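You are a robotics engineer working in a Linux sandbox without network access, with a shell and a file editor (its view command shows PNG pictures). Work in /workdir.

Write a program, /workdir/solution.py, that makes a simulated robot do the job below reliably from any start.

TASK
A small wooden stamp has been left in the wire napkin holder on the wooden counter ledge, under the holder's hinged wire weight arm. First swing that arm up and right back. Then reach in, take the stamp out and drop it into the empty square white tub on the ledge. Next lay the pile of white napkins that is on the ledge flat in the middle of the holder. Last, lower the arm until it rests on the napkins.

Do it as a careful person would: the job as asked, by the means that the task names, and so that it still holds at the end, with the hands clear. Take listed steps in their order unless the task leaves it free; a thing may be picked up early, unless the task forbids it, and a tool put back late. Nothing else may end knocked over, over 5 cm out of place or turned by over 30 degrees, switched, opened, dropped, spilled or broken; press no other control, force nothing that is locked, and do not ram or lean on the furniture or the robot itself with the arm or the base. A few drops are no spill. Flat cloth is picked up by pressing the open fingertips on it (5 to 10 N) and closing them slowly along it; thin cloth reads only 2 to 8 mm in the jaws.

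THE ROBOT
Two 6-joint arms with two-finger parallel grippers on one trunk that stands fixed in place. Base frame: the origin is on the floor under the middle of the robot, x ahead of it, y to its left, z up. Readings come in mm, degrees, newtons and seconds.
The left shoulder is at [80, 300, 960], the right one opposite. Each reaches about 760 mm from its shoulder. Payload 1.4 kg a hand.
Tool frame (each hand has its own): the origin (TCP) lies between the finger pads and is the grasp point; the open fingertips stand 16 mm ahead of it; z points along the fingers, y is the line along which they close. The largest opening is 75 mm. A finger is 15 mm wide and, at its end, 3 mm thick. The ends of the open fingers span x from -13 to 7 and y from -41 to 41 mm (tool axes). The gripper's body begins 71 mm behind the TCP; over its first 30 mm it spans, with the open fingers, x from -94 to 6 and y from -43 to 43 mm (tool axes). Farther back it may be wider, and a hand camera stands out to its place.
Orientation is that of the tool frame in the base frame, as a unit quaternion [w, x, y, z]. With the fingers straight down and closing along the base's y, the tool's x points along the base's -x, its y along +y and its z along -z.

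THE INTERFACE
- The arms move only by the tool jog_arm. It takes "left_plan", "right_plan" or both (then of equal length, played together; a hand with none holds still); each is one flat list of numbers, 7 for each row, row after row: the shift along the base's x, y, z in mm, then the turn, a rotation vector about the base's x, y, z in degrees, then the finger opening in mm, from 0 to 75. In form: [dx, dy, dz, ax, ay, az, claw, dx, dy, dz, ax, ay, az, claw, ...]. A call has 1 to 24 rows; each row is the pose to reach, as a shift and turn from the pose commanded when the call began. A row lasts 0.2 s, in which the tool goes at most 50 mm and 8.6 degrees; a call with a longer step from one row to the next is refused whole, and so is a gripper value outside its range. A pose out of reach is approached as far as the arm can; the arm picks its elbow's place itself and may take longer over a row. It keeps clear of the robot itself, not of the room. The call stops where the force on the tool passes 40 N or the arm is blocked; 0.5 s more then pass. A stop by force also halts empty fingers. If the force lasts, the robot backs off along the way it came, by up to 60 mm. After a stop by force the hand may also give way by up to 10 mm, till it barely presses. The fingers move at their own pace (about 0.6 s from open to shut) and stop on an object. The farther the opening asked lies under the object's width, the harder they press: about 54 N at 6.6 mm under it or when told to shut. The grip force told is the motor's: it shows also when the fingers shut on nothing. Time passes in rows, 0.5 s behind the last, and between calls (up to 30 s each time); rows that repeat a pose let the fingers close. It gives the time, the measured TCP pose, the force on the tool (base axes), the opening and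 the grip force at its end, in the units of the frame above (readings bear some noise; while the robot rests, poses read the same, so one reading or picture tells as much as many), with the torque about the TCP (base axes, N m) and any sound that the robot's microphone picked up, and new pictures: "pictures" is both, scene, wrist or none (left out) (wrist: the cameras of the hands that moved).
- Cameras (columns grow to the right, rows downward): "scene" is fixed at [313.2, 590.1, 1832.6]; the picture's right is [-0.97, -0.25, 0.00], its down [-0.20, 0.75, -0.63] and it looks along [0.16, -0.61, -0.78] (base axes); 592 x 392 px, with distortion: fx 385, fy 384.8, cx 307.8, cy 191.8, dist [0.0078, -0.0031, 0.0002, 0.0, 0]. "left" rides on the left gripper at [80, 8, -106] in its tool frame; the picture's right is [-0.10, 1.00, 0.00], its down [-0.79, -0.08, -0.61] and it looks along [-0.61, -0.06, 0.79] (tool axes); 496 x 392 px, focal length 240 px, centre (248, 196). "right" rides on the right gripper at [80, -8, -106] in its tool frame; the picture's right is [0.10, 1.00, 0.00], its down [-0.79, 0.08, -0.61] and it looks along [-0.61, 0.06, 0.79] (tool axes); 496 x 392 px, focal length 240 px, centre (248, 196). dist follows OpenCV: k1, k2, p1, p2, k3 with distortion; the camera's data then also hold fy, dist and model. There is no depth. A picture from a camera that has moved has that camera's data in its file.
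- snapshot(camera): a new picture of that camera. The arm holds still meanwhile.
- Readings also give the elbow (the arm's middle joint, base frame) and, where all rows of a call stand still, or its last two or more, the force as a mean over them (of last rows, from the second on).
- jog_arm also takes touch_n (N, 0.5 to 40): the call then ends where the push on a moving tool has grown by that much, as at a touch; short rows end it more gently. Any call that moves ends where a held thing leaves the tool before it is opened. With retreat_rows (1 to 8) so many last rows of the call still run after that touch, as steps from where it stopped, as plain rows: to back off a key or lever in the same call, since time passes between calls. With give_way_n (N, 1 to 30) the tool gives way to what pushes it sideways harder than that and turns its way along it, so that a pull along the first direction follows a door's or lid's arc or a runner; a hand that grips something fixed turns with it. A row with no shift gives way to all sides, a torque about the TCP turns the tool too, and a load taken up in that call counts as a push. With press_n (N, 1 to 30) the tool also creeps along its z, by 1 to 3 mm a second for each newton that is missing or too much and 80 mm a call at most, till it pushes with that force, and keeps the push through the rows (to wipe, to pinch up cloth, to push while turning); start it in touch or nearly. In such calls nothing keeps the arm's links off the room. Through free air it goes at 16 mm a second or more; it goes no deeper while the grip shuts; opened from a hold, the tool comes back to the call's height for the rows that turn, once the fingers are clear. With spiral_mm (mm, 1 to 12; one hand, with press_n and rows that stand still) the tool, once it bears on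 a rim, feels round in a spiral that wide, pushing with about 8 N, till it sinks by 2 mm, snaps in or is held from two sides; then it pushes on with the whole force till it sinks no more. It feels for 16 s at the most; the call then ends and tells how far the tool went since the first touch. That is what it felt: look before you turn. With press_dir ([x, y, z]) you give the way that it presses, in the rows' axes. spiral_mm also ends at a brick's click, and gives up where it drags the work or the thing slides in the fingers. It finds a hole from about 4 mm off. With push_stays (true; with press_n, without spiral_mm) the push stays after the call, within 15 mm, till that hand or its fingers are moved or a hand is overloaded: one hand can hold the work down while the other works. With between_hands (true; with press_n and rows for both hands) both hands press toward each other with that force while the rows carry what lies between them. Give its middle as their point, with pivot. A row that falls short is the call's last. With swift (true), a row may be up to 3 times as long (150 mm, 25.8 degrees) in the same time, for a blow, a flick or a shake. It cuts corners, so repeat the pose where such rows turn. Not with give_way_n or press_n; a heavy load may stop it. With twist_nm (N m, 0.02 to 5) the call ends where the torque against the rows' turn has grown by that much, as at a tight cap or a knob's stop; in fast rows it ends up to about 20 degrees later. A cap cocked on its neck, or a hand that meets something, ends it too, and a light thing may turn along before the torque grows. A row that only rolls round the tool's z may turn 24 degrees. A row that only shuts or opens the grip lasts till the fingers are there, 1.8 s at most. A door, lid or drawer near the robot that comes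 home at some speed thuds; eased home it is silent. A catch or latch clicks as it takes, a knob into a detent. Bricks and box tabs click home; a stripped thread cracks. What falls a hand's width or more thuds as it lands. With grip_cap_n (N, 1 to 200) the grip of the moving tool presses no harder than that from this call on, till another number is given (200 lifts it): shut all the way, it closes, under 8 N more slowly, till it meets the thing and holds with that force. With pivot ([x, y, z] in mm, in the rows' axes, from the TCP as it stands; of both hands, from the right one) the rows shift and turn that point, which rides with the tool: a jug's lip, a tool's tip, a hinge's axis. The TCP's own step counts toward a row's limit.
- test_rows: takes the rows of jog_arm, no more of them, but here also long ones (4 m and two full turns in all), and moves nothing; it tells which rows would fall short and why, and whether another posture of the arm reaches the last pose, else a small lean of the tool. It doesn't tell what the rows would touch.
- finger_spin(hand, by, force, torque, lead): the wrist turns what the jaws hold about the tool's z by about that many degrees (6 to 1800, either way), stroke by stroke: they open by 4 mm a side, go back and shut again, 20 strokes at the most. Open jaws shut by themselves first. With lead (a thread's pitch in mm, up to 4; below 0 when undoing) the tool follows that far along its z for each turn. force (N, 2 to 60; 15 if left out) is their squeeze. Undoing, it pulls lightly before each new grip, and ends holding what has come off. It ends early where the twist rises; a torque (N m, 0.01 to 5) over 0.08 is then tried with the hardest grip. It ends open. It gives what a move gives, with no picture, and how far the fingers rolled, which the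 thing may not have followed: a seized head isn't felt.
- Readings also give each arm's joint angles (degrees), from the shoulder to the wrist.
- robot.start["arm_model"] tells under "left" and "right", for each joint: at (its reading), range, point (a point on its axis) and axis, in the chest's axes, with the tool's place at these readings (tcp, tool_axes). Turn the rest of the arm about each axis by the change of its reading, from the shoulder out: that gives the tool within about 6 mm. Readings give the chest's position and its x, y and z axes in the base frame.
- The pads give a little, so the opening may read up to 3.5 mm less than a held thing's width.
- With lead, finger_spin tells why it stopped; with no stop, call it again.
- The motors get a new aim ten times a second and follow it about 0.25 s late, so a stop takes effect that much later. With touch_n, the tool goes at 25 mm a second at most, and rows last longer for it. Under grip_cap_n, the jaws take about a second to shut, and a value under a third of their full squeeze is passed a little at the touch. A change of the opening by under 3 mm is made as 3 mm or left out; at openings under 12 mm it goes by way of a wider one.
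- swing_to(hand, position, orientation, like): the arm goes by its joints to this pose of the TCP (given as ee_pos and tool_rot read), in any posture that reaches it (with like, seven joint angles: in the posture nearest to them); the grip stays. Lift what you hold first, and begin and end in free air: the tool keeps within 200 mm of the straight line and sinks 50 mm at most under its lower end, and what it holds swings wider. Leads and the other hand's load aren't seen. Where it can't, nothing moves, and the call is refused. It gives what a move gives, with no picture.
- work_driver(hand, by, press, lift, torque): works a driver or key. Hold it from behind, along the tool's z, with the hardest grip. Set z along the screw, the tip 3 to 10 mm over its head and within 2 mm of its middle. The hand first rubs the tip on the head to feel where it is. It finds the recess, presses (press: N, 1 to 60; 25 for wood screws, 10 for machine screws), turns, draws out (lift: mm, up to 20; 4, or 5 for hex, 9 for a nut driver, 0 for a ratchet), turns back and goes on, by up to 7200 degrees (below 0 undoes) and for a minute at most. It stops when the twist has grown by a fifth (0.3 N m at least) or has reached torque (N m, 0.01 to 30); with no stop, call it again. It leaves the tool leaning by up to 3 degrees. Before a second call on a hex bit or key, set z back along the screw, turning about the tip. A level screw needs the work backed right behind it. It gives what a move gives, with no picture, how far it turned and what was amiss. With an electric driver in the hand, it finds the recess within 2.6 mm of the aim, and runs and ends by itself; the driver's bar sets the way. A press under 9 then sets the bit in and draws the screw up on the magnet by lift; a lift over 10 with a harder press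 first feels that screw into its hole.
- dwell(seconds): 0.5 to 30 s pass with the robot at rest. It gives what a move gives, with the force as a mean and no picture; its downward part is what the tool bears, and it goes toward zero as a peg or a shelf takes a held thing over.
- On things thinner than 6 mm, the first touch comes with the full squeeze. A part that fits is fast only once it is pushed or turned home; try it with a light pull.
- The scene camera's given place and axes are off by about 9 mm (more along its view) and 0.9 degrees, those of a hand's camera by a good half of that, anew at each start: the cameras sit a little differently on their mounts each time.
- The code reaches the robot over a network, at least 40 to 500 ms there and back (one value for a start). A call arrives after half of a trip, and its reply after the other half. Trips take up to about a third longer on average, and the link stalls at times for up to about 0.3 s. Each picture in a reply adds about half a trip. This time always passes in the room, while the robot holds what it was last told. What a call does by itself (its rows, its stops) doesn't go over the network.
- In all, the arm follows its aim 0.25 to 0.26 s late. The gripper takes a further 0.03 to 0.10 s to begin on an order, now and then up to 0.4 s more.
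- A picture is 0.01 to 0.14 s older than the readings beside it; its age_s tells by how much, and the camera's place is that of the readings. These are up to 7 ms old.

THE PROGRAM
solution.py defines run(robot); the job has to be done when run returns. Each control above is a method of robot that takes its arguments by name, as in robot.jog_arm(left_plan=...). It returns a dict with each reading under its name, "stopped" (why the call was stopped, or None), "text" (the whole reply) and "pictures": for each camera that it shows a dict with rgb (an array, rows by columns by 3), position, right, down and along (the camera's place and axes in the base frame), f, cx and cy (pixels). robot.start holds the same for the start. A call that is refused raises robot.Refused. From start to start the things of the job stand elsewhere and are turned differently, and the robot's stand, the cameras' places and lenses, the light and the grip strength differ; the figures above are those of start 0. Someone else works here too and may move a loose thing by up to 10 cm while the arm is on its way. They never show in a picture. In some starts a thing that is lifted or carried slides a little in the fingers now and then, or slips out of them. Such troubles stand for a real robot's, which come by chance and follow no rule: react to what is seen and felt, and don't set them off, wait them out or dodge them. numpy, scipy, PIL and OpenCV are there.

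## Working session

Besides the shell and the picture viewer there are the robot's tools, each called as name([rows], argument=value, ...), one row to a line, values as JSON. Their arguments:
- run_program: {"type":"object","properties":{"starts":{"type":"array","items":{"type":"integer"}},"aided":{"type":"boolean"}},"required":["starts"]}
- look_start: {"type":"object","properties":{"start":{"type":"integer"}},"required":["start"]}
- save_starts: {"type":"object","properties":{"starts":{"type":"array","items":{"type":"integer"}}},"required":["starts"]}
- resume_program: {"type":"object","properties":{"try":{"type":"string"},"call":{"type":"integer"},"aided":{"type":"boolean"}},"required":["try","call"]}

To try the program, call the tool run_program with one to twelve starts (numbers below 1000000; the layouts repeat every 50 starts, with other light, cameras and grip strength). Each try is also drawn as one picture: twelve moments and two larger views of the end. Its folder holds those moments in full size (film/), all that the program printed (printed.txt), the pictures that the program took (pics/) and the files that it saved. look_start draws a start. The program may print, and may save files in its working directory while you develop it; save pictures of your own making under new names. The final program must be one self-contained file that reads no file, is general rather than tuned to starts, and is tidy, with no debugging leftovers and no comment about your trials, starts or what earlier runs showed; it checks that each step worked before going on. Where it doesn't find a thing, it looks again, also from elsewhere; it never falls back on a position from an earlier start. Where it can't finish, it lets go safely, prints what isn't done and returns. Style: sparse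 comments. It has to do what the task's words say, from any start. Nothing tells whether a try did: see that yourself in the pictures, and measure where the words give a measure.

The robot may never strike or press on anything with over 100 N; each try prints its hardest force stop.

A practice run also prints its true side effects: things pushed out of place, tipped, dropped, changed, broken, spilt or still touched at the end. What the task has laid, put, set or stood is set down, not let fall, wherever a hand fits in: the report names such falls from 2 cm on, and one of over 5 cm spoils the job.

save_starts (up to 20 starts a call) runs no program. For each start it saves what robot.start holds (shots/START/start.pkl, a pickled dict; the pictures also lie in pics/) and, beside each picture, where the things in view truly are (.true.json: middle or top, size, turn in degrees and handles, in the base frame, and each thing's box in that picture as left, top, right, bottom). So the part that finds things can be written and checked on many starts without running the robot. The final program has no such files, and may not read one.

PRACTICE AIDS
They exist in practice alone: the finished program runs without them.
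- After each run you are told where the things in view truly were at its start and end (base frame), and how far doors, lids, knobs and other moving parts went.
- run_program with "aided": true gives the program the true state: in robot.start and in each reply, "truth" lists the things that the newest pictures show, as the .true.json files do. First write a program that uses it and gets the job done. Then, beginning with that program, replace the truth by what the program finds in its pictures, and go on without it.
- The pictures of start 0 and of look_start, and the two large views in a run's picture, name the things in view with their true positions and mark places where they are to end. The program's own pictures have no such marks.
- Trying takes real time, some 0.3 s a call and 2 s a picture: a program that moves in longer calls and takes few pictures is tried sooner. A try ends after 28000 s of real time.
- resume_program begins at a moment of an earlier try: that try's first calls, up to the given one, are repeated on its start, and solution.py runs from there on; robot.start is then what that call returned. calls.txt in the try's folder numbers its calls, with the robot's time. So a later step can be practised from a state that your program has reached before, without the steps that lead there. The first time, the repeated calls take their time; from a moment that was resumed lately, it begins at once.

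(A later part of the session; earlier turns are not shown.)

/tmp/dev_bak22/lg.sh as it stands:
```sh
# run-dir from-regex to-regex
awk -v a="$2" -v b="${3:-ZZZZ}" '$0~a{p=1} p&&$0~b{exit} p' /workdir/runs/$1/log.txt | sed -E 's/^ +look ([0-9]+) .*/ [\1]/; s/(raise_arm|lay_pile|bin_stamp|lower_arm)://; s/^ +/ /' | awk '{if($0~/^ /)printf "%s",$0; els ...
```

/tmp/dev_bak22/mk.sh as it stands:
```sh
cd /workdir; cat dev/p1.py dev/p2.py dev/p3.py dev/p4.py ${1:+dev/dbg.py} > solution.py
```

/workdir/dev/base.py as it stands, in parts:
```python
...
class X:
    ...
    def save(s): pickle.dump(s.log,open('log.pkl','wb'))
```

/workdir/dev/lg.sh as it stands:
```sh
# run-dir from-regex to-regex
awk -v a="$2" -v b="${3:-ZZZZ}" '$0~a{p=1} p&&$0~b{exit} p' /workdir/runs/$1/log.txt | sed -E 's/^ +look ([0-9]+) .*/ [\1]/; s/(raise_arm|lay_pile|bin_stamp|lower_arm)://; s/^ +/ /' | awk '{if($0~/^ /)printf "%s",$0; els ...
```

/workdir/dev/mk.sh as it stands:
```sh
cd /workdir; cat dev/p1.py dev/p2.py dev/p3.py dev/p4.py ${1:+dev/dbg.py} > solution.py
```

View /workdir/runs/026_start220/film.png

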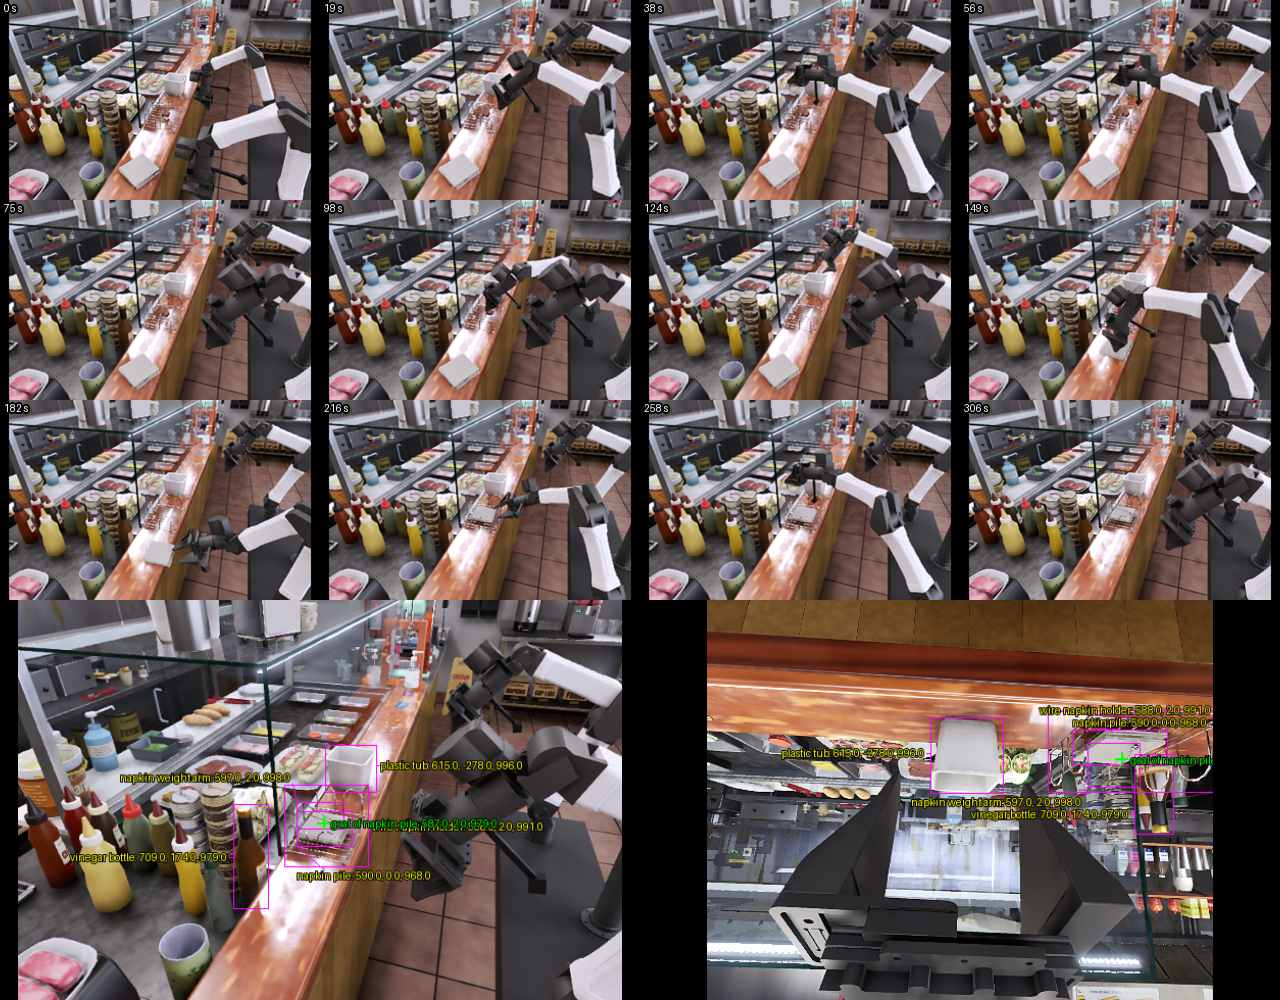

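```bash
cd /workdir && ls runs/026_start220 runs/026_start220/film runs/026_start220/pics | head -100; cat runs/026_start*/printed.txt; cat dev/sm.py; cat dev/dbg.py
```

```text
runs/026_start220:
calls.txt
film
film.png
pics
printed.txt
solution.py

runs/026_start220/film:
00_0s.png
01_19s.png
02_38s.png
03_56s.png
04_75s.png
05_98s.png
06_124s.png
07_149s.png
08_182s.png
09_216s.png
10_258s.png
11_306s.png

runs/026_start220/pics:
000_left.json
000_left.png
000_right.json
000_right.png
000_scene.json
000_scene.png
007_left.json
007_left.png
008_right.json
008_right.png
012_left.json
012_left.png
014_left.json
014_left.png
017_left.json
017_left.png
030_left.json
030_left.png
046_left.json
046_left.png
051_right.json
051_right.png
054_right.json
054_right.png
056_right.json
056_right.png
067_right.json
067_right.png
075_right.json
075_right.png
079_left.json
079_left.png
081_left.json
081_left.png
085_left.json
085_left.png
092_left.json
092_left.png
096_left.json
096_left.png
102_left.json
102_left.png
104_left.json
104_left.png
107_left.json
107_left.png
115_left.json
115_left.png
126_left.json
126_left.png
128_left.json
128_left.png
131_left.json
131_left.png
133_left.json
133_left.png
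136_left.json
136_left.png
138_left.json
138_left.png
172_left.json
172_left.png
174_left.json
174_left.png
All done.
All done.
All done.
All done.
All done.
All done.
All done.
All done.
All done.
All done.
All done.
All done.
import sys,glob,re,numpy as np
# per run: true state at the end of each step
Q={}
for f in sorted(glob.glob(f'/workdir/runs/{sys.argv[1]}_*/log.txt'),key=lambda f:int(f.split('start')[1].split('/')[0])):
    T={}; out=[]; step=None; qs=[]
    def st():
        if not T: return ''
        g=lambda k:np.array(T[k][0]); h=g('holder'); s='H(%.0f %.0f y%s t%s)'%(*h[:2],*T['holder'][1:])
        if step=='raise_arm': return f"a{T['arm']} {s}"
        if step=='bin_stamp': return 'S-T(%.0f %.0f %.0f t%s) T(%.0f %.0f)'%(*(g('stamp')-g('tub')),T['stamp'][2],*(g('tub')-T0)[:2])
        if step=='lay_pile': return 'P-H(%.0f %.0f z%.0f y%.0f t%s)'%(*(g('pile')-h)[:2],g('pile')[2],(float(T['pile'][1])+45)%90-45,T['pile'][2])
        if step=='lower_arm': return f"a{T['arm']} {s} P-H(%.0f %.0f)"%tuple((g('pile')-h)[:2])
        return ''
    for l in open(f):
        if 'TRUE' in l:
            for k,p,y,t in re.findall(r'(\w+) \(([^)]*)\) y(\S+) t(\S+)',l):
                if k=='tub' and k not in T: T0=np.array(p.split(),float)
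                T[k]=[float(v) for v in p.split()],y,t
            m=re.search(r'arm (\S+)',l)
            if m: T['arm']=m[1]
            continue
        m=re.match(r'[LR] (survey|raise_arm|bin_stamp|lay_pile|lower_arm)',l)
        if m and m[1]!=step: out.append(st()); step=m[1]
        if 'FAILED' in l: out.append('!!'+re.sub(r'was stopped .*hand\): ','',l[11:].strip())[:42]+'!!')
        m=re.search(r'fit_arm \((\S+) (\S+) (\S+)\) q (\S+)',l)
        m=re.search(r'angle (\S+)\.00 (\S+)',l)
        if m and len(sys.argv)>2: qs.append('A%s/%s'%(m[1],m[2][2:]))
        m=re.search(r'share (\S+)',l)
        if m and len(sys.argv)>2: qs.append('sh'+m[1][2:])
        m=re.search(r'(fit_arm|fit \w+|find \w+) .* q (\S+)',l)
        if m: Q.setdefault((m[1],tag),[]).append(round(100*float(m[2])))
        m=re.search(r'look \d+ . (\S+)',l)
        if m: tag=re.sub(r'/(approach|locate|view_holder|view_side):\d+','',m[1])
    out.append(st()); print(f.split('start')[1].split('/')[0],' | '.join(o for o in out if o).replace(' t0','').replace(' y0','').replace(' y-0',''),*qs)
if len(sys.argv)>3:
    for k,v in Q.items(): v=sorted(v); print(*k,len(v),v[:3],v[len(v)//2],v[-1])


import pickle, sys, traceback
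np.set_printoptions(suppress=True, precision=1, linewidth=220)
_LOG=[]; _TXT=open('log.txt','w'); _TR={}; _W=[None]; _last=[{}]
def _f(a): return '('+' '.join('%.1f'%v if abs(v)<20 else '%.0f'%v for v in np.ravel(a))+')' if isinstance(a,(np.ndarray,list)) else '%.2f'%a if isinstance(a,(float,np.floating)) else str(a)
def _say(*a): _TXT.write(' '.join(map(_f,a))+'\n'); _TXT.flush()
def _where():
    f=sys._getframe(2); out=[]
    while f:
        if isinstance(f.f_locals.get('self'),Job) and f.f_code.co_name!='work': out.append(f'{f.f_code.co_name}:{f.f_lineno-f.f_code.co_firstlineno}')
        f=f.f_back
    return '/'.join(out[::-1][:3])
def _upd(o):
    if not o.get('truth'): return
    _TR.update({t['name']:t for t in o['truth']})
    if _W[0] is None:
        h=_TR['wire napkin holder']; H=np.array(h['centre']); H[2]=h['foot_top_z'][0]; y=h['yaw']
        if 'tip tin' in _TR: v=np.array(_TR['tip tin']['centre'])-H; y=np.degrees(np.arctan2(v[1],v[0])-np.arctan2(405,137.2))
        _W[0]=H,yawed(y),y; _say('FRAME',H,float(y))
    H,R,y=_W[0]; now={'arm':'%.1f'%(_TR['napkin weight arm']['now']-24.7)} if 'napkin weight arm' in _TR else {}
    for n in('wire napkin holder','loyalty stamp','plastic tub','napkin pile'):
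        if n in _TR: t=_TR[n]; now[n.split()[-1]]=_f(R.T@(t['centre']-H))+' y%.0f t%s'%(t['yaw']-y,t['tilt'])
    ch=[f'{k} {v}' for k,v in now.items() if _last[0].get(k)!=v]; _last[0]=now
    if ch: _say('      TRUE',*ch)
class _Robot:
    def __init__(s,r): s.r=r; s.start=r.start; s.Refused=r.Refused; _upd(r.start)
    def __getattr__(s,n):
        def call(**k):
            o=getattr(s.r,n)(**k); _upd(o); s.o=o; return o
        return call
def _wrap(cls,name,after):
    if not hasattr(cls,name): return
    old=getattr(cls,name)
    def new(s,*a,**k):
        r=None
        try: r=old(s,*a,**k); return r
        finally: after(s,r,*a)
    setattr(cls,name,new)
def _played(s,r,*a):
    extra=[l for l in s.reply['text'].split('\n') if not l.startswith(('left_','right_','chest','clock')) and 'joints allow' not in l]
    _say(s.name[0].upper(),_where(),s.pose()[0],'p%.0f'%np.degrees(np.arcsin(-s.pose()[1][2,2])),'lag',s.behind(),'w%.1f'%s.value('width'),*extra)
    J=s.linkage.forward(s.joints())[1]; _PL.append(dict(tag=_where(),hand=s.name,q=s.joints(),lead=np.linalg.solve(J,gap(s.reading(),s.command)),sense=s.sense.copy(),sag=s.sag.copy(),lag=s.behind(),J=J,w=float(s.value('width')),clock=s.reply['clock']))
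_PL=[]
def _looked(s,r,*a):
    r.n=len(_LOG); _LOG.append({'tag':_where(),'cam':s.name,'pic':s.robot.o['pictures'][s.name],'read':s.reading(),'belief':s.pose(),'width':float(s.value('width')),'truth':dict(_TR),'mt':s.mount,'spots':dict(_JOB[0].spots)})
    _say('   look',r.n,s.name[0],_where())
_JOB=[None]
_wrap(Job,'__init__',lambda s,r,*a:_JOB.__setitem__(0,s))
_wrap(Job,'align',lambda s,r,*a:_say('   yaw',float(np.degrees(np.arctan2(s.left.frame[1][1,0],s.left.frame[1][0,0])))))
_wrap(Hand,'play',_played); _wrap(Hand,'look',_looked)
def _fitted(s,r,*a):
    if r: b=max(r,key=lambda f:f.score); _say('   fit',a[0].__name__[6:],b.spot,'err',gap(s.pose,b.pose)[[0,2,3,4,5]],'q',b.quality)
_wrap(View,'fit',_fitted)
_wrap(Job,'locate',lambda s,r,*a:a[1]=='pile' and _say('   =>',s.spots['pile']))
_wrap(View,'find',lambda s,r,*a:r and _say('   find',a[0].__name__[6:],r[0],'q',r[1]))
_wrap(View,'coloured_share',lambda s,r,*a:_say('   share',r))
_wrap(View,'arm_angle',lambda s,r,*a:r and _say('   angle',*r))
_wrap(View,'fit_arm',lambda s,r,*a:r and _say('   fit_arm',r[0],'q',r[1]))
_wrap(Failed,'__init__',lambda s,r,*a:_say('FAILED',*a))
_run=run
def run(robot):
    try: _run(_Robot(robot))
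    except Failed as e: print('failed',e)
    finally: pickle.dump((_LOG,_PL),open('log.pkl','wb'))
```

```bash
cd /workdir && python - <<'E'
from PIL import Image
d='runs/026_start220/pics/'
ims=[Image.open(d+n+'.png').convert('RGB') for n in ('046_left','075_right','174_left')]
o=Image.new('RGB',(sum(i.width for i in ims),ims[0].height))
x=0
for i in ims: o.paste(i.rotate(180),(x,0)); x+=i.width
o.save('/tmp/c220.png')
E
ls dev; cat runs/025_start103/log.txt | grep -n "TRUE\|FRAME" | cut -c1-160 | head -60
```

```text
arm1.py
ba0.py
base.py
c1.py
c10.py
c11.py
c12.py
c13.py
c14.py
c15.py
c16.py
c17.py
c18.py
c19.py
c2.py
c20.py
c21.py
c22.py
c23.py
c24.py
c25.py
c26.py
c27.py
c28.py
c3.py
c4.py
c5.py
c6.py
c7.py
c8.py
c9.py
dbg.py
drags.py
dry.py
dry.sh
e1.py
e2.py
ed.py
errs.pkl
exp1.py
eyes.pkl
fake.py
fing.py
hold.py
jo.py
jumps.py
kin.py
l2.sh
lg.sh
m1.py
m2.py
m3.py
mk.sh
mkx.sh
mont.py
mot0.py
off.py
p1.py
p2.py
p3.py
p4.py
pile4.pkl
pile_eyes.pkl
poses.pkl
prof.py
r3.py
reach.py
reach2.py
show.py
slides.py
sm.py
t1.py
views.pkl
vis0.py
x1.py
zoom.py
1:FRAME (557 -4.0 960) 3.00
2:      TRUE arm 7.4 holder (0.0 0.0 46) y0 t0 stamp (-2.5 -9.9 48) y0 t0 tub (27 -186 50) y-3 t0 pile (-19.9 212 8.0) y133 t0
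25:      TRUE holder (0.1 1.0 46) y-1 t0 stamp (-2.5 -8.9 48) y0 t0
27:      TRUE arm 88.8 holder (2.0 0.9 46) y0 t0 stamp (-1.5 -8.9 48) y0 t0
38:      TRUE arm 89.6
40:      TRUE arm 91.3
42:      TRUE arm 92.8
44:      TRUE arm 94.3
46:      TRUE arm 96.2
71:      TRUE stamp (-19.9 -16.0 56) y-1 t6
73:      TRUE stamp (-11.7 -12.4 151) y4 t12
75:      TRUE stamp (-58 -159 158) y-5 t1
79:      TRUE stamp (28 -186 55) y-6 t2
81:      TRUE stamp (27 -186 54) y-6 t3
83:      TRUE stamp (19.5 -181 39) y24 t2 tub (28 -186 50) y-3 t0
85:      TRUE stamp (19.6 -180 38) y24 t0
96:      TRUE pile (-2.8 271 8.0) y133 t0
98:      TRUE pile (8.1 308 8.0) y132 t0
110:      TRUE pile (-32 207 8.0) y87 t0
122:      TRUE pile (-60 239 8.0) y89 t0
124:      TRUE pile (-59 240 8.0) y89 t0
126:      TRUE pile (-60 239 8.0) y89 t0
140:      TRUE pile (-58 239 19.0) y90 t11
142:      TRUE pile (-49 240 29) y89 t25
144:      TRUE pile (-50 238 40) y89 t25
146:      TRUE pile (-3.5 240 126) y89 t13
148:      TRUE pile (0.9 -2.0 126) y88 t12
152:      TRUE pile (6.9 -1.4 68) y88 t28
154:      TRUE pile (7.0 0.6 46) y88 t29
156:      TRUE pile (8.0 -0.4 46) y88 t28
158:      TRUE pile (4.0 -0.2 38) y88 t18
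160:      TRUE pile (2.1 1.9 30) y87 t8
162:      TRUE pile (-0.9 1.1 22) y87 t0
196:      TRUE arm 95.4 holder (3.2 2.8 46) y0 t0 pile (0.2 3.0 22) y88 t0
198:      TRUE arm 89.3 holder (3.1 1.8 46) y0 t0 pile (0.1 2.0 22) y88 t0
203:      TRUE arm 89.2 holder (3.2 2.8 46) y0 t0 pile (1.1 1.9 22) y88 t0
205:      TRUE arm -2.9 holder (4.0 0.8 46) y0 t0 pile (1.1 0.9 22) y88 t0
206:      TRUE arm -10.0 holder (4.1 1.8 46) y0 t0
208:      TRUE arm -11.3
210:      TRUE arm -12.4
212:      TRUE arm -13.8
214:      TRUE arm -14.6
216:      TRUE arm -15.7
218:      TRUE pile (2.1 1.9 22) y88 t0
220:      TRUE arm -15.8 holder (5.1 1.7 46) y0 t0
222:      TRUE arm -15.7 pile (3.1 1.8 22) y88 t0
224:      TRUE arm -18.9
```

View /tmp/c220.png

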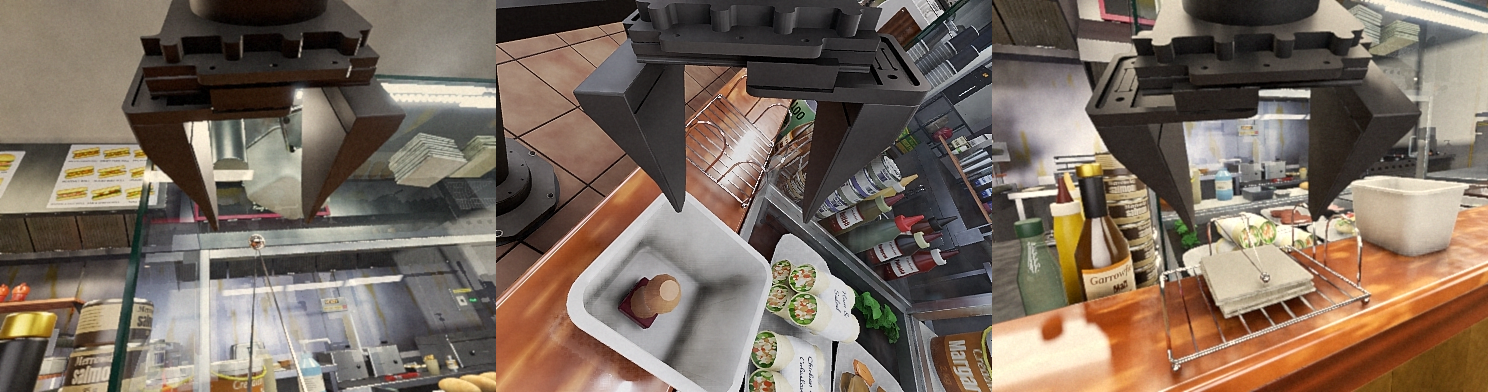

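run_program(starts=[223,224,225,226,227,228,229,230,231,232,233,234], aided=false)

```text
start 223: the program ran to its end; ended at 284 s after 144 calls; force stops 0; side effects: none; picture: runs/027_start223/film.png
truly, at the start (base frame, mm): napkin weight arm middle [568.0, -7.0, 1031.0], turned to 32.1 degrees (shut 0.0, open 130.0); loyalty stamp middle [559.0, -16.0, 995.0], turned -1.0 degrees; plastic tub middle [531.0, -298.0, 997.0], turned 3.0 degrees; napkin pile middle [555.0, 279.0, 955.0], turned -113.0 degrees; wire napkin holder middle [561.0, -6.0, 992.0], turned -1.0 degrees; tip tin middle [707.0, 396.0, 915.0], turned -51.0 degrees; vinegar bottle middle [697.0, 158.0, 980.0], turned -56.0 degrees; oil bottle middle [734.0, 244.0, 945.0], turned -1.0 degrees
truly, at the end (base frame, mm): napkin weight arm middle [573.0, -6.0, 999.0], turned to 5.8 degrees (shut 0.0, open 130.0); loyalty stamp middle [516.0, -304.0, 985.0], turned 13.0 degrees; plastic tub middle [530.0, -298.0, 997.0], turned 3.0 degrees; napkin pile middle [557.0, -6.0, 969.0], turned -90.0 degrees; wire napkin holder middle [564.0, -6.0, 992.0], turned 0.0 degrees; vinegar bottle middle [697.0, 158.0, 980.0], turned -56.0 degrees; tip tin middle [707.0, 396.0, 915.0], turned -51.0 degrees
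truly, parts that move: napkin weight arm turns from 0 (shut) to 130 (open) degrees: 32.1 at the start, 5.8 to 121.6 on the way, 5.8 at the end
All done.

start 224: the program ran to its end; ended at 289 s after 140 calls; force stops 0; side effects: none; picture: runs/027_start224/film.png
truly, at the start (base frame, mm): napkin weight arm middle [590.0, 118.0, 1048.0], turned to 32.1 degrees (shut 0.0, open 130.0); loyalty stamp middle [580.0, 109.0, 1013.0], turned -7.0 degrees; plastic tub middle [569.0, -234.0, 1015.0], turned 77.0 degrees; napkin pile middle [614.0, 327.0, 973.0], turned -1.0 degrees; wire napkin holder middle [584.0, 119.0, 1010.0], turned -7.0 degrees; vinegar bottle middle [735.0, 269.0, 998.0], turned -62.0 degrees; oil bottle middle [780.0, 351.0, 962.0], turned -7.0 degrees; fifty-cent coin middle [467.0, -673.0, 966.0], turned -43.0 degrees; salmon tin middle [812.0, 228.0, 889.0], turned -73.0 degrees; salmon tin middle [810.0, 228.0, 928.0], turned -31.0 degrees; salmon tin middle [810.0, 228.0, 967.0], turned -29.0 degrees; salmon tin middle [811.0, 228.0, 1006.0], turned -38.0 degrees; salmon tin middle [810.0, 228.0, 1045.0], turned -64.0 degrees
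truly, at the end (base frame, mm): napkin weight arm middle [597.0, 115.0, 1017.0], turned to 5.8 degrees (shut 0.0, open 130.0); plastic tub middle [569.0, -234.0, 1015.0], turned 78.0 degrees; napkin pile middle [585.0, 114.0, 987.0], turned -8.0 degrees; wire napkin holder middle [588.0, 116.0, 1010.0], turned -6.0 degrees; one-dollar coin middle [512.0, -633.0, 966.0], turned 83.0 degrees; fifty-cent coin middle [467.0, -673.0, 966.0], turned -43.0 degrees; vinegar bottle middle [735.0, 269.0, 998.0], turned -62.0 degrees
truly, parts that move: napkin weight arm turns from 0 (shut) to 130 (open) degrees: 32.1 at the start, 5.8 to 121.2 on the way, 5.8 at the end
All done.

start 225: the program ran to its end; ended at 291 s after 149 calls; force stops 0; side effects: none; picture: runs/027_start225/film.png
truly, at the start (base frame, mm): napkin weight arm middle [566.0, 42.0, 1036.0], turned to 32.1 degrees (shut 0.0, open 130.0); loyalty stamp middle [558.0, 32.0, 1000.0], turned 4.0 degrees; plastic tub middle [568.0, -283.0, 1002.0], turned 67.0 degrees; napkin pile middle [537.0, 404.0, 960.0], turned -107.0 degrees; wire napkin holder middle [560.0, 42.0, 998.0], turned 4.0 degrees; vinegar bottle middle [681.0, 217.0, 985.0], turned -51.0 degrees; tip tin middle [669.0, 455.0, 920.0], turned -46.0 degrees; oil bottle middle [710.0, 307.0, 950.0], turned 4.0 degrees
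truly, at the end (base frame, mm): napkin weight arm middle [575.0, 41.0, 1005.0], turned to 5.8 degrees (shut 0.0, open 130.0); loyalty stamp middle [556.0, -291.0, 990.0], turned 0.0 degrees; plastic tub middle [565.0, -290.0, 1002.0], turned 69.0 degrees; napkin pile middle [559.0, 42.0, 974.0], turned -87.0 degrees; wire napkin holder middle [566.0, 40.0, 998.0], turned 4.0 degrees; vinegar bottle middle [681.0, 217.0, 985.0], turned -51.0 degrees; oil bottle middle [710.0, 307.0, 950.0], turned 4.0 degrees; tip tin middle [669.0, 455.0, 920.0], turned -46.0 degrees; salmon tin middle [763.0, 191.0, 1111.0], turned -3.0 degrees
truly, parts that move: napkin weight arm turns from 0 (shut) to 130 (open) degrees: 32.1 at the start, 5.8 to 120.9 on the way, 5.8 at the end
All done.

start 226: the program ran to its end; ended at 284 s after 146 calls; force stops 0; side effects: none; picture: runs/027_start226/film.png
truly, at the start (base frame, mm): napkin weight arm middle [552.0, 64.0, 1042.0], turned to 32.1 degrees (shut 0.0, open 130.0); loyalty stamp middle [544.0, 53.0, 1006.0], turned 5.0 degrees; plastic tub middle [584.0, -158.0, 1008.0], turned 162.0 degrees; napkin pile middle [491.0, 328.0, 966.0], turned 31.0 degrees; wire napkin holder middle [546.0, 64.0, 1004.0], turned 5.0 degrees; vinegar bottle middle [665.0, 240.0, 991.0], turned -50.0 degrees; tip tin middle [651.0, 478.0, 926.0], turned -45.0 degrees; oil bottle middle [693.0, 330.0, 956.0], turned 5.0 degrees; salmon tin middle [748.0, 215.0, 883.0], turned -62.0 degrees; salmon tin middle [746.0, 215.0, 922.0], turned -20.0 degrees
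truly, at the end (base frame, mm): napkin weight arm middle [563.0, 61.0, 1010.0], turned to 5.8 degrees (shut 0.0, open 130.0); loyalty stamp middle [581.0, -162.0, 996.0], turned -12.0 degrees; plastic tub middle [584.0, -158.0, 1008.0], turned 162.0 degrees; napkin pile middle [550.0, 63.0, 980.0], turned 4.0 degrees; wire napkin holder middle [553.0, 60.0, 1004.0], turned 5.0 degrees; vinegar bottle middle [665.0, 240.0, 991.0], turned -50.0 degrees; oil bottle middle [693.0, 330.0, 956.0], turned 5.0 degrees; tip tin middle [651.0, 478.0, 926.0], turned -45.0 degrees; salmon tin middle [747.0, 215.0, 1117.0], turned -3.0 degrees; salmon tin middle [748.0, 215.0, 1078.0], turned -85.0 degrees; salmon tin middle [747.0, 215.0, 1039.0], turned -52.0 degrees; salmon tin middle [747.0, 215.0, 1000.0], turned -27.0 degrees
truly, parts that move: napkin weight arm turns from 0 (shut) to 130 (open) degrees: 32.1 at the start, 5.8 to 120.4 on the way, 5.8 at the end
All done.

start 227: the program ran to its end; ended at 280 s after 139 calls; force stops 0; side effects: none; picture: runs/027_start227/film.png
truly, at the start (base frame, mm): napkin weight arm middle [580.0, 30.0, 1037.0], turned to 32.1 degrees (shut 0.0, open 130.0); loyalty stamp middle [571.0, 20.0, 1001.0], turned 0.0 degrees; plastic tub middle [594.0, -223.0, 1003.0], turned -79.0 degrees; napkin pile middle [553.0, 333.0, 961.0], turned -107.0 degrees; wire napkin holder middle [574.0, 30.0, 998.0], turned 0.0 degrees; vinegar bottle middle [707.0, 196.0, 986.0], turned -55.0 degrees; tip tin middle [713.0, 434.0, 921.0], turned -50.0 degrees; oil bottle middle [742.0, 283.0, 951.0], turned 0.0 degrees
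truly, at the end (base frame, mm): napkin weight arm middle [591.0, 29.0, 1005.0], turned to 5.8 degrees (shut 0.0, open 130.0); loyalty stamp middle [587.0, -227.0, 991.0], turned 10.0 degrees; plastic tub middle [594.0, -223.0, 1003.0], turned -79.0 degrees; napkin pile middle [581.0, 23.0, 975.0], turned -91.0 degrees; wire napkin holder middle [582.0, 29.0, 998.0], turned 0.0 degrees; vinegar bottle middle [707.0, 196.0, 986.0], turned -55.0 degrees
truly, parts that move: napkin weight arm turns from 0 (shut) to 130 (open) degrees: 32.1 at the start, 5.8 to 121.4 on the way, 5.8 at the end
All done.

start 228: the program ran to its end; ended at 293 s after 149 calls; force stops 0; side effects: none; picture: runs/027_start228/film.png
truly, at the start (base frame, mm): napkin weight arm middle [616.0, -36.0, 1041.0], turned to 32.1 degrees (shut 0.0, open 130.0); loyalty stamp middle [606.0, -45.0, 1006.0], turned -5.0 degrees; plastic tub middle [593.0, -303.0, 1008.0], turned 145.0 degrees; napkin pile middle [600.0, 218.0, 966.0], turned 52.0 degrees; wire napkin holder middle [609.0, -36.0, 1003.0], turned -5.0 degrees; tip tin middle [781.0, 356.0, 925.0], turned -55.0 degrees; vinegar bottle middle [756.0, 119.0, 991.0], turned -60.0 degrees; oil bottle middle [798.0, 203.0, 955.0], turned -5.0 degrees
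truly, at the end (base frame, mm): napkin weight arm middle [624.0, -35.0, 1010.0], turned to 5.8 degrees (shut 0.0, open 130.0); loyalty stamp middle [587.0, -303.0, 996.0], turned -3.0 degrees; plastic tub middle [592.0, -302.0, 1008.0], turned 146.0 degrees; napkin pile middle [607.0, -38.0, 980.0], turned 83.0 degrees; wire napkin holder middle [614.0, -34.0, 1003.0], turned -4.0 degrees
truly, parts that move: napkin weight arm turns from 0 (shut) to 130 (open) degrees: 32.1 at the start, 5.8 to 121 on the way, 5.8 at the end
All done.

start 229: the program ran to its end; ended at 316 s after 159 calls; force stops 0; side effects: none; picture: runs/027_start229/film.png
truly, at the start (base frame, mm): napkin weight arm middle [564.0, -60.0, 1032.0], turned to 32.1 degrees (shut 0.0, open 130.0); loyalty stamp middle [555.0, -69.0, 997.0], turned -3.0 degrees; plastic tub middle [547.0, -417.0, 999.0], turned 148.0 degrees; napkin pile middle [579.0, 201.0, 957.0], turned 7.0 degrees; wire napkin holder middle [558.0, -59.0, 994.0], turned -3.0 degrees; tip tin middle [714.0, 339.0, 916.0], turned -53.0 degrees; vinegar bottle middle [698.0, 101.0, 982.0], turned -58.0 degrees; oil bottle middle [737.0, 186.0, 946.0], turned -3.0 degrees
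truly, at the end (base frame, mm): napkin weight arm middle [571.0, -59.0, 1001.0], turned to 5.8 degrees (shut 0.0, open 130.0); loyalty stamp middle [531.0, -422.0, 987.0], turned -2.0 degrees; plastic tub middle [542.0, -418.0, 999.0], turned 150.0 degrees; napkin pile middle [562.0, -62.0, 971.0], turned -4.0 degrees; wire napkin holder middle [562.0, -59.0, 994.0], turned -2.0 degrees
truly, parts that move: napkin weight arm turns from 0 (shut) to 130 (open) degrees: 32.1 at the start, 5.8 to 122.1 on the way, 5.8 at the end
All done.

start 230: the program ran to its end; ended at 352 s after 159 calls; force stops 0; side effects: none; picture: runs/027_start230/film.png
truly, at the start (base frame, mm): napkin weight arm middle [572.0, 33.0, 1041.0], turned to 32.1 degrees (shut 0.0, open 130.0); loyalty stamp middle [563.0, 23.0, 1006.0], turned 0.0 degrees; plastic tub middle [581.0, -164.0, 1008.0], turned 144.0 degrees; napkin pile middle [529.0, 282.0, 966.0], turned 86.0 degrees; wire napkin holder middle [566.0, 33.0, 1003.0], turned 0.0 degrees; vinegar bottle middle [697.0, 201.0, 991.0], turned -55.0 degrees; tip tin middle [701.0, 439.0, 925.0], turned -50.0 degrees; oil bottle middle [732.0, 288.0, 955.0], turned 0.0 degrees
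truly, at the end (base frame, mm): napkin weight arm middle [582.0, 30.0, 1010.0], turned to 5.8 degrees (shut 0.0, open 130.0); loyalty stamp middle [569.0, -163.0, 996.0], turned -6.0 degrees; plastic tub middle [578.0, -160.0, 1008.0], turned 146.0 degrees; napkin pile middle [566.0, 22.0, 980.0], turned 88.0 degrees; wire napkin holder middle [573.0, 30.0, 1003.0], turned 0.0 degrees; vinegar bottle middle [697.0, 201.0, 991.0], turned -55.0 degrees
truly, parts that move: napkin weight arm turns from 0 (shut) to 130 (open) degrees: 32.1 at the start, 5.8 to 121.3 on the way, 5.8 at the end
All done.

start 231: the program ran to its end; ended at 263 s after 136 calls; force stops 0; side effects: none; picture: runs/027_start231/film.png
truly, at the start (base frame, mm): napkin weight arm middle [555.0, -61.0, 1030.0], turned to 32.1 degrees (shut 0.0, open 130.0); loyalty stamp middle [545.0, -70.0, 995.0], turned -7.0 degrees; plastic tub middle [504.0, -384.0, 997.0], turned -38.0 degrees; napkin pile middle [557.0, 189.0, 955.0], turned 168.0 degrees; wire napkin holder middle [548.0, -60.0, 992.0], turned -7.0 degrees; tip tin middle [732.0, 326.0, 914.0], turned -57.0 degrees; oil bottle middle [744.0, 173.0, 944.0], turned -7.0 degrees; vinegar bottle middle [699.0, 90.0, 980.0], turned -62.0 degrees
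truly, at the end (base frame, mm): napkin weight arm middle [568.0, -60.0, 999.0], turned to 5.8 degrees (shut 0.0, open 130.0); loyalty stamp middle [493.0, -387.0, 985.0], turned -5.0 degrees; plastic tub middle [501.0, -382.0, 997.0], turned -38.0 degrees; napkin pile middle [552.0, -65.0, 969.0], turned 173.0 degrees; wire napkin holder middle [558.0, -59.0, 992.0], turned -6.0 degrees
truly, parts that move: napkin weight arm turns from 0 (shut) to 130 (open) degrees: 32.1 at the start, 5.8 to 120.3 on the way, 5.8 at the end
All done.

start 232: the program ran to its end; ended at 266 s after 134 calls; force stops 0; side effects: none; picture: runs/027_start232/film.png
truly, at the start (base frame, mm): napkin weight arm middle [590.0, 10.0, 1042.0], turned to 32.1 degrees (shut 0.0, open 130.0); loyalty stamp middle [581.0, 0.0, 1007.0], turned -2.0 degrees; plastic tub middle [542.0, -207.0, 1009.0], turned -170.0 degrees; napkin pile middle [548.0, 210.0, 967.0], turned 92.0 degrees; wire napkin holder middle [583.0, 10.0, 1004.0], turned -2.0 degrees; vinegar bottle middle [723.0, 171.0, 992.0], turned -57.0 degrees; tip tin middle [738.0, 409.0, 926.0], turned -52.0 degrees; oil bottle middle [761.0, 257.0, 956.0], turned -2.0 degrees; salmon tin middle [802.0, 136.0, 883.0], turned -68.0 degrees; salmon tin middle [801.0, 136.0, 922.0], turned -27.0 degrees; salmon tin middle [801.0, 136.0, 961.0], turned -24.0 degrees
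truly, at the end (base frame, mm): napkin weight arm middle [603.0, 7.0, 1011.0], turned to 5.8 degrees (shut 0.0, open 130.0); loyalty stamp middle [529.0, -211.0, 997.0], turned 21.0 degrees; plastic tub middle [542.0, -207.0, 1009.0], turned -170.0 degrees; napkin pile middle [591.0, 3.0, 981.0], turned 86.0 degrees; wire napkin holder middle [593.0, 8.0, 1004.0], turned -3.0 degrees
truly, parts that move: napkin weight arm turns from 0 (shut) to 130 (open) degrees: 32.1 at the start, 5.8 to 121.4 on the way, 5.8 at the end
All done.

start 233: the program ran to its end; ended at 312 s after 153 calls; force stops 0; side effects: none; picture: runs/027_start233/film.png
truly, at the start (base frame, mm): napkin weight arm middle [610.0, 91.0, 1038.0], turned to 32.1 degrees (shut 0.0, open 130.0); loyalty stamp middle [602.0, 81.0, 1003.0], turned 4.0 degrees; plastic tub middle [614.0, -147.0, 1005.0], turned 57.0 degrees; napkin pile middle [577.0, 415.0, 963.0], turned 36.0 degrees; wire napkin holder middle [604.0, 91.0, 1000.0], turned 4.0 degrees; vinegar bottle middle [726.0, 266.0, 988.0], turned -51.0 degrees; oil bottle middle [755.0, 355.0, 952.0], turned 4.0 degrees; tip tin middle [715.0, 504.0, 922.0], turned -46.0 degrees; salmon tin middle [807.0, 240.0, 918.0], turned -21.0 degrees; salmon tin middle [808.0, 240.0, 879.0], turned -62.0 degrees; salmon tin middle [807.0, 240.0, 957.0], turned -18.0 degrees; salmon tin middle [807.0, 240.0, 996.0], turned -28.0 degrees; salmon tin middle [807.0, 240.0, 1035.0], turned -53.0 degrees; sauce bottle middle [837.0, 337.0, 977.0], turned -46.0 degrees
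truly, at the end (base frame, mm): napkin weight arm middle [623.0, 90.0, 1007.0], turned to 5.8 degrees (shut 0.0, open 130.0); loyalty stamp middle [611.0, -179.0, 993.0], turned -8.0 degrees; plastic tub middle [625.0, -178.0, 1005.0], turned 58.0 degrees; napkin pile middle [616.0, 89.0, 977.0], turned 1.0 degrees; wire napkin holder middle [614.0, 90.0, 1000.0], turned 3.0 degrees; vinegar bottle middle [726.0, 266.0, 988.0], turned -51.0 degrees
truly, parts that move: napkin weight arm turns from 0 (shut) to 130 (open) degrees: 32.1 at the start, 5.8 to 121.1 on the way, 5.8 at the end
All done.

start 234: the program ran to its end; ended at 354 s after 153 calls; force stops 0; side effects: none; picture: runs/027_start234/film.png
truly, at the start (base frame, mm): napkin weight arm middle [573.0, 73.0, 1038.0], turned to 32.1 degrees (shut 0.0, open 130.0); loyalty stamp middle [566.0, 62.0, 1002.0], turned 6.0 degrees; plastic tub middle [606.0, -297.0, 1004.0], turned 55.0 degrees; napkin pile middle [496.0, 438.0, 962.0], turned -66.0 degrees; wire napkin holder middle [567.0, 73.0, 1000.0], turned 6.0 degrees; vinegar bottle middle [681.0, 253.0, 987.0], turned -49.0 degrees; tip tin middle [660.0, 490.0, 922.0], turned -44.0 degrees; oil bottle middle [706.0, 343.0, 952.0], turned 6.0 degrees
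truly, at the end (base frame, mm): napkin weight arm middle [582.0, 74.0, 1006.0], turned to 5.8 degrees (shut 0.0, open 130.0); loyalty stamp middle [593.0, -305.0, 992.0], turned 3.0 degrees; plastic tub middle [605.0, -301.0, 1004.0], turned 54.0 degrees; napkin pile middle [586.0, 74.0, 976.0], turned -85.0 degrees; wire napkin holder middle [573.0, 73.0, 1000.0], turned 6.0 degrees; vinegar bottle middle [681.0, 253.0, 987.0], turned -49.0 degrees; oil bottle middle [706.0, 343.0, 952.0], turned 6.0 degrees; salmon tin middle [764.0, 230.0, 1113.0], turned -1.0 degrees; tip tin middle [660.0, 490.0, 922.0], turned -44.0 degrees; salmon tin middle [765.0, 230.0, 1074.0], turned -83.0 degrees
truly, parts that move: napkin weight arm turns from 0 (shut) to 130 (open) degrees: 32.1 at the start, 5.8 to 120.3 on the way, 5.8 at the end
All done.
```

```bash
cd /workdir && cp solution.py /tmp/final_v1.py && ls runs/027_start233/pics/*.png | xargs -n1 basename | tr '\n' ' '; echo; ls runs/027_start234/pics/*.png | xargs -n1 basename | tr '\n' ' '; python - <<'E'
from PIL import Image, ImageDraw
import glob
def mont(files,out,cols=3):
    ims=[Image.open(f).convert('RGB').rotate(180) for f in files]
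    w,h=ims[0].size; rows=(len(ims)+cols-1)//cols
    o=Image.new('RGB',(w*cols,h*rows))
    for k,(i,f) in enumerate(zip(ims,files)):
        ImageDraw.Draw(i).text((5,5),f.split('/')[-1],fill=(255,255,0)); o.paste(i,(w*(k%cols),h*(k//cols)))
    o.save(out)
mont(sorted(glob.glob('runs/027_start233/pics/*_right.png'))[1:7],'/tmp/c233.png')
E
```

```text
000_left.png 000_right.png 000_scene.png 007_left.png 008_right.png 012_left.png 013_right.png 017_left.png 019_left.png 022_left.png 035_left.png 051_left.png 056_right.png 059_right.png 061_right.png 073_right.png 076_right.png 084_right.png 088_left.png 090_left.png 094_left.png 101_left.png 105_left.png 111_left.png 113_left.png 118_left.png 126_left.png 137_left.png 139_left.png 141_left.png 144_left.png 147_left.png 149_left.png 184_left.png 186_left.png 
000_left.png 000_right.png 000_scene.png 007_left.png 008_right.png 012_left.png 013_right.png 017_left.png 020_left.png 022_left.png 035_left.png 051_left.png 056_right.png 059_right.png 061_right.png 071_right.png 079_right.png 083_left.png 085_left.png 089_left.png 095_left.png 098_left.png 100_left.png 109_left.png 120_left.png 127_left.png 131_right.png 138_right.png 141_left.png 144_left.png 146_left.png 149_left.png 151_left.png 185_left.png 187_left.png 
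```

View /tmp/c233.png

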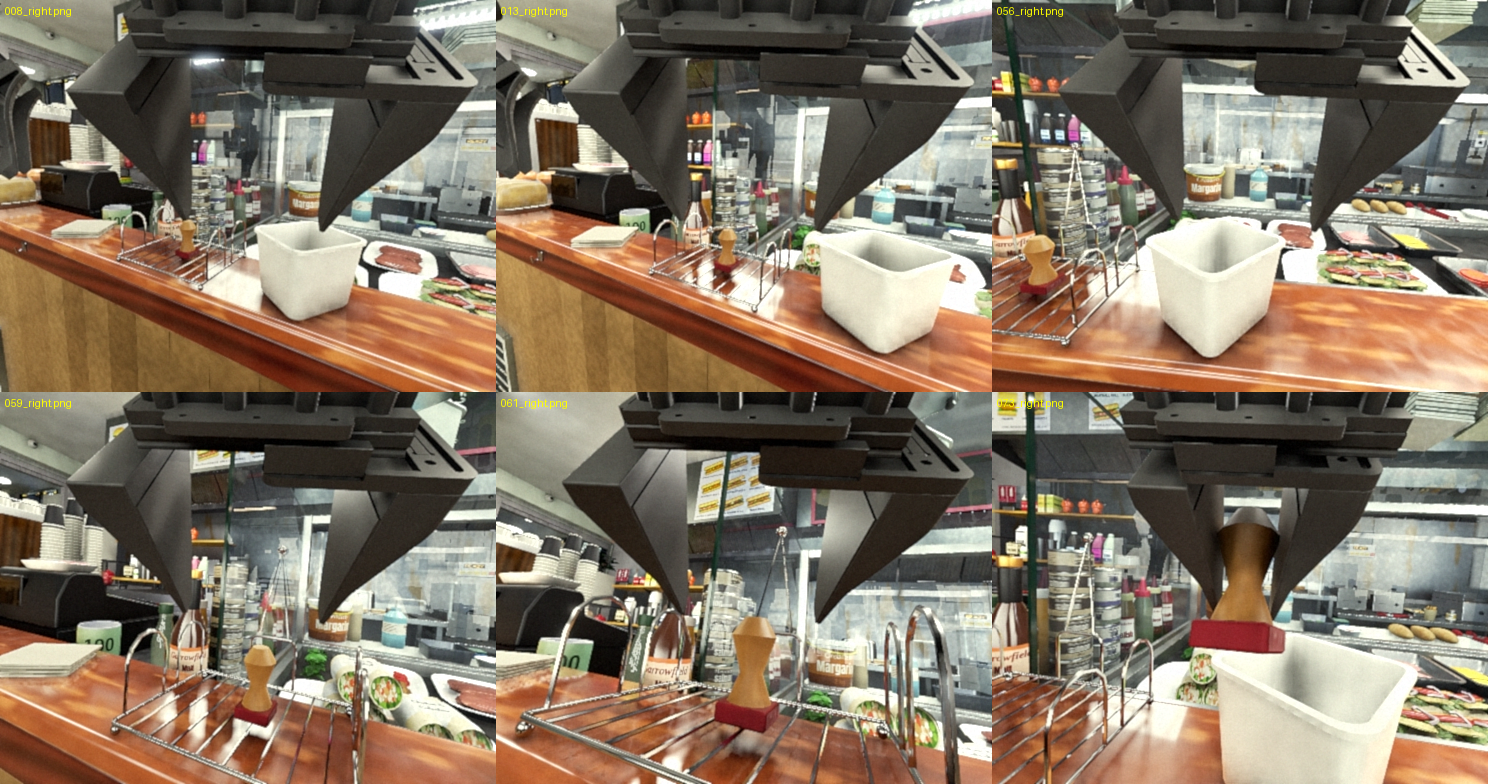

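```bash
cd /workdir && sh dev/mk.sh d && cat dev/l2.sh
```

```text
sh /workdir/dev/lg.sh "$@" | sed -E 's/err \([^)]*\) //g; s/stopped in row.*measured one/STOP/; s/ y-?0 / /g; s/ t0//g; s/\/(approach|view_holder):[0-9]//' | cut -c1-175
```

run_program(starts=[233,234,225,230], aided=true)

```text
start 233: the program ran to its end; ended at 328 s after 160 calls; force stops 0; side effects: none; picture: runs/028_start233/film.png
truly, at the start (base frame, mm): napkin weight arm middle [610.0, 91.0, 1038.0], turned to 32.1 degrees (shut 0.0, open 130.0); loyalty stamp middle [602.0, 81.0, 1003.0], turned 4.0 degrees; plastic tub middle [614.0, -147.0, 1005.0], turned 57.0 degrees; napkin pile middle [577.0, 415.0, 963.0], turned 36.0 degrees; wire napkin holder middle [604.0, 91.0, 1000.0], turned 4.0 degrees; vinegar bottle middle [726.0, 266.0, 988.0], turned -51.0 degrees; oil bottle middle [755.0, 355.0, 952.0], turned 4.0 degrees; tip tin middle [715.0, 504.0, 922.0], turned -46.0 degrees; salmon tin middle [807.0, 240.0, 918.0], turned -21.0 degrees; salmon tin middle [808.0, 240.0, 879.0], turned -62.0 degrees; salmon tin middle [807.0, 240.0, 957.0], turned -18.0 degrees; salmon tin middle [807.0, 240.0, 996.0], turned -28.0 degrees; salmon tin middle [807.0, 240.0, 1035.0], turned -53.0 degrees; sauce bottle middle [837.0, 337.0, 977.0], turned -46.0 degrees
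truly, at the end (base frame, mm): napkin weight arm middle [619.0, 91.0, 1007.0], turned to 5.8 degrees (shut 0.0, open 130.0); loyalty stamp middle [599.0, -159.0, 993.0], turned -11.0 degrees; plastic tub middle [613.0, -152.0, 1005.0], turned 56.0 degrees; napkin pile middle [613.0, 86.0, 977.0], turned 1.0 degrees; wire napkin holder middle [610.0, 90.0, 1000.0], turned 4.0 degrees; vinegar bottle middle [726.0, 266.0, 988.0], turned -51.0 degrees
truly, parts that move: napkin weight arm turns from 0 (shut) to 130 (open) degrees: 32.1 at the start, 5.8 to 121.5 on the way, 5.8 at the end
All done.

start 234: the program ran to its end; ended at 362 s after 164 calls; force stops 0; side effects: none; picture: runs/028_start234/film.png
truly, at the start (base frame, mm): napkin weight arm middle [573.0, 73.0, 1038.0], turned to 32.1 degrees (shut 0.0, open 130.0); loyalty stamp middle [566.0, 62.0, 1002.0], turned 6.0 degrees; plastic tub middle [606.0, -297.0, 1004.0], turned 55.0 degrees; napkin pile middle [496.0, 438.0, 962.0], turned -66.0 degrees; wire napkin holder middle [567.0, 73.0, 1000.0], turned 6.0 degrees; vinegar bottle middle [681.0, 253.0, 987.0], turned -49.0 degrees; tip tin middle [660.0, 490.0, 922.0], turned -44.0 degrees; oil bottle middle [706.0, 343.0, 952.0], turned 6.0 degrees
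truly, at the end (base frame, mm): napkin weight arm middle [580.0, 75.0, 1006.0], turned to 5.8 degrees (shut 0.0, open 130.0); loyalty stamp middle [597.0, -307.0, 992.0], turned 19.0 degrees; plastic tub middle [604.0, -300.0, 1004.0], turned 55.0 degrees; napkin pile middle [577.0, 75.0, 976.0], turned -86.0 degrees; wire napkin holder middle [571.0, 74.0, 1000.0], turned 6.0 degrees; vinegar bottle middle [681.0, 253.0, 987.0], turned -49.0 degrees; oil bottle middle [706.0, 343.0, 952.0], turned 6.0 degrees; salmon tin middle [764.0, 230.0, 1113.0], turned -1.0 degrees; tip tin middle [660.0, 490.0, 922.0], turned -44.0 degrees; salmon tin middle [765.0, 230.0, 1074.0], turned -83.0 degrees
truly, parts that move: napkin weight arm turns from 0 (shut) to 130 (open) degrees: 32.1 at the start, 5.8 to 121.8 on the way, 5.8 at the end
All done.

start 225: the program ran to its end; ended at 306 s after 153 calls; force stops 0; side effects: none; picture: runs/028_start225/film.png
truly, at the start (base frame, mm): napkin weight arm middle [566.0, 42.0, 1036.0], turned to 32.1 degrees (shut 0.0, open 130.0); loyalty stamp middle [558.0, 32.0, 1000.0], turned 4.0 degrees; plastic tub middle [568.0, -283.0, 1002.0], turned 67.0 degrees; napkin pile middle [537.0, 404.0, 960.0], turned -107.0 degrees; wire napkin holder middle [560.0, 42.0, 998.0], turned 4.0 degrees; vinegar bottle middle [681.0, 217.0, 985.0], turned -51.0 degrees; tip tin middle [669.0, 455.0, 920.0], turned -46.0 degrees; oil bottle middle [710.0, 307.0, 950.0], turned 4.0 degrees
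truly, at the end (base frame, mm): napkin weight arm middle [578.0, 41.0, 1005.0], turned to 5.8 degrees (shut 0.0, open 130.0); loyalty stamp middle [557.0, -289.0, 990.0], turned 12.0 degrees; plastic tub middle [567.0, -287.0, 1002.0], turned 69.0 degrees; napkin pile middle [571.0, 42.0, 974.0], turned -87.0 degrees; wire napkin holder middle [569.0, 40.0, 998.0], turned 4.0 degrees; vinegar bottle middle [681.0, 217.0, 985.0], turned -51.0 degrees; oil bottle middle [710.0, 307.0, 950.0], turned 4.0 degrees; tip tin middle [669.0, 455.0, 920.0], turned -46.0 degrees; salmon tin middle [763.0, 191.0, 1111.0], turned -3.0 degrees
truly, parts that move: napkin weight arm turns from 0 (shut) to 130 (open) degrees: 32.1 at the start, 5.8 to 120.5 on the way, 5.8 at the end
All done.

start 230: the program ran to its end; ended at 332 s after 149 calls; force stops 0; side effects: none; picture: runs/028_start230/film.png
truly, at the start (base frame, mm): napkin weight arm middle [572.0, 33.0, 1041.0], turned to 32.1 degrees (shut 0.0, open 130.0); loyalty stamp middle [563.0, 23.0, 1006.0], turned 0.0 degrees; plastic tub middle [581.0, -164.0, 1008.0], turned 144.0 degrees; napkin pile middle [529.0, 282.0, 966.0], turned 86.0 degrees; wire napkin holder middle [566.0, 33.0, 1003.0], turned 0.0 degrees; vinegar bottle middle [697.0, 201.0, 991.0], turned -55.0 degrees; tip tin middle [701.0, 439.0, 925.0], turned -50.0 degrees; oil bottle middle [732.0, 288.0, 955.0], turned 0.0 degrees
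truly, at the end (base frame, mm): napkin weight arm middle [585.0, 30.0, 1010.0], turned to 5.8 degrees (shut 0.0, open 130.0); loyalty stamp middle [566.0, -166.0, 996.0], turned 24.0 degrees; plastic tub middle [581.0, -162.0, 1008.0], turned 144.0 degrees; napkin pile middle [566.0, 25.0, 980.0], turned 88.0 degrees; wire napkin holder middle [575.0, 30.0, 1003.0], turned 1.0 degrees; vinegar bottle middle [697.0, 201.0, 991.0], turned -55.0 degrees
truly, parts that move: napkin weight arm turns from 0 (shut) to 130 (open) degrees: 32.1 at the start, 5.8 to 121.5 on the way, 5.8 at the end
All done.
```

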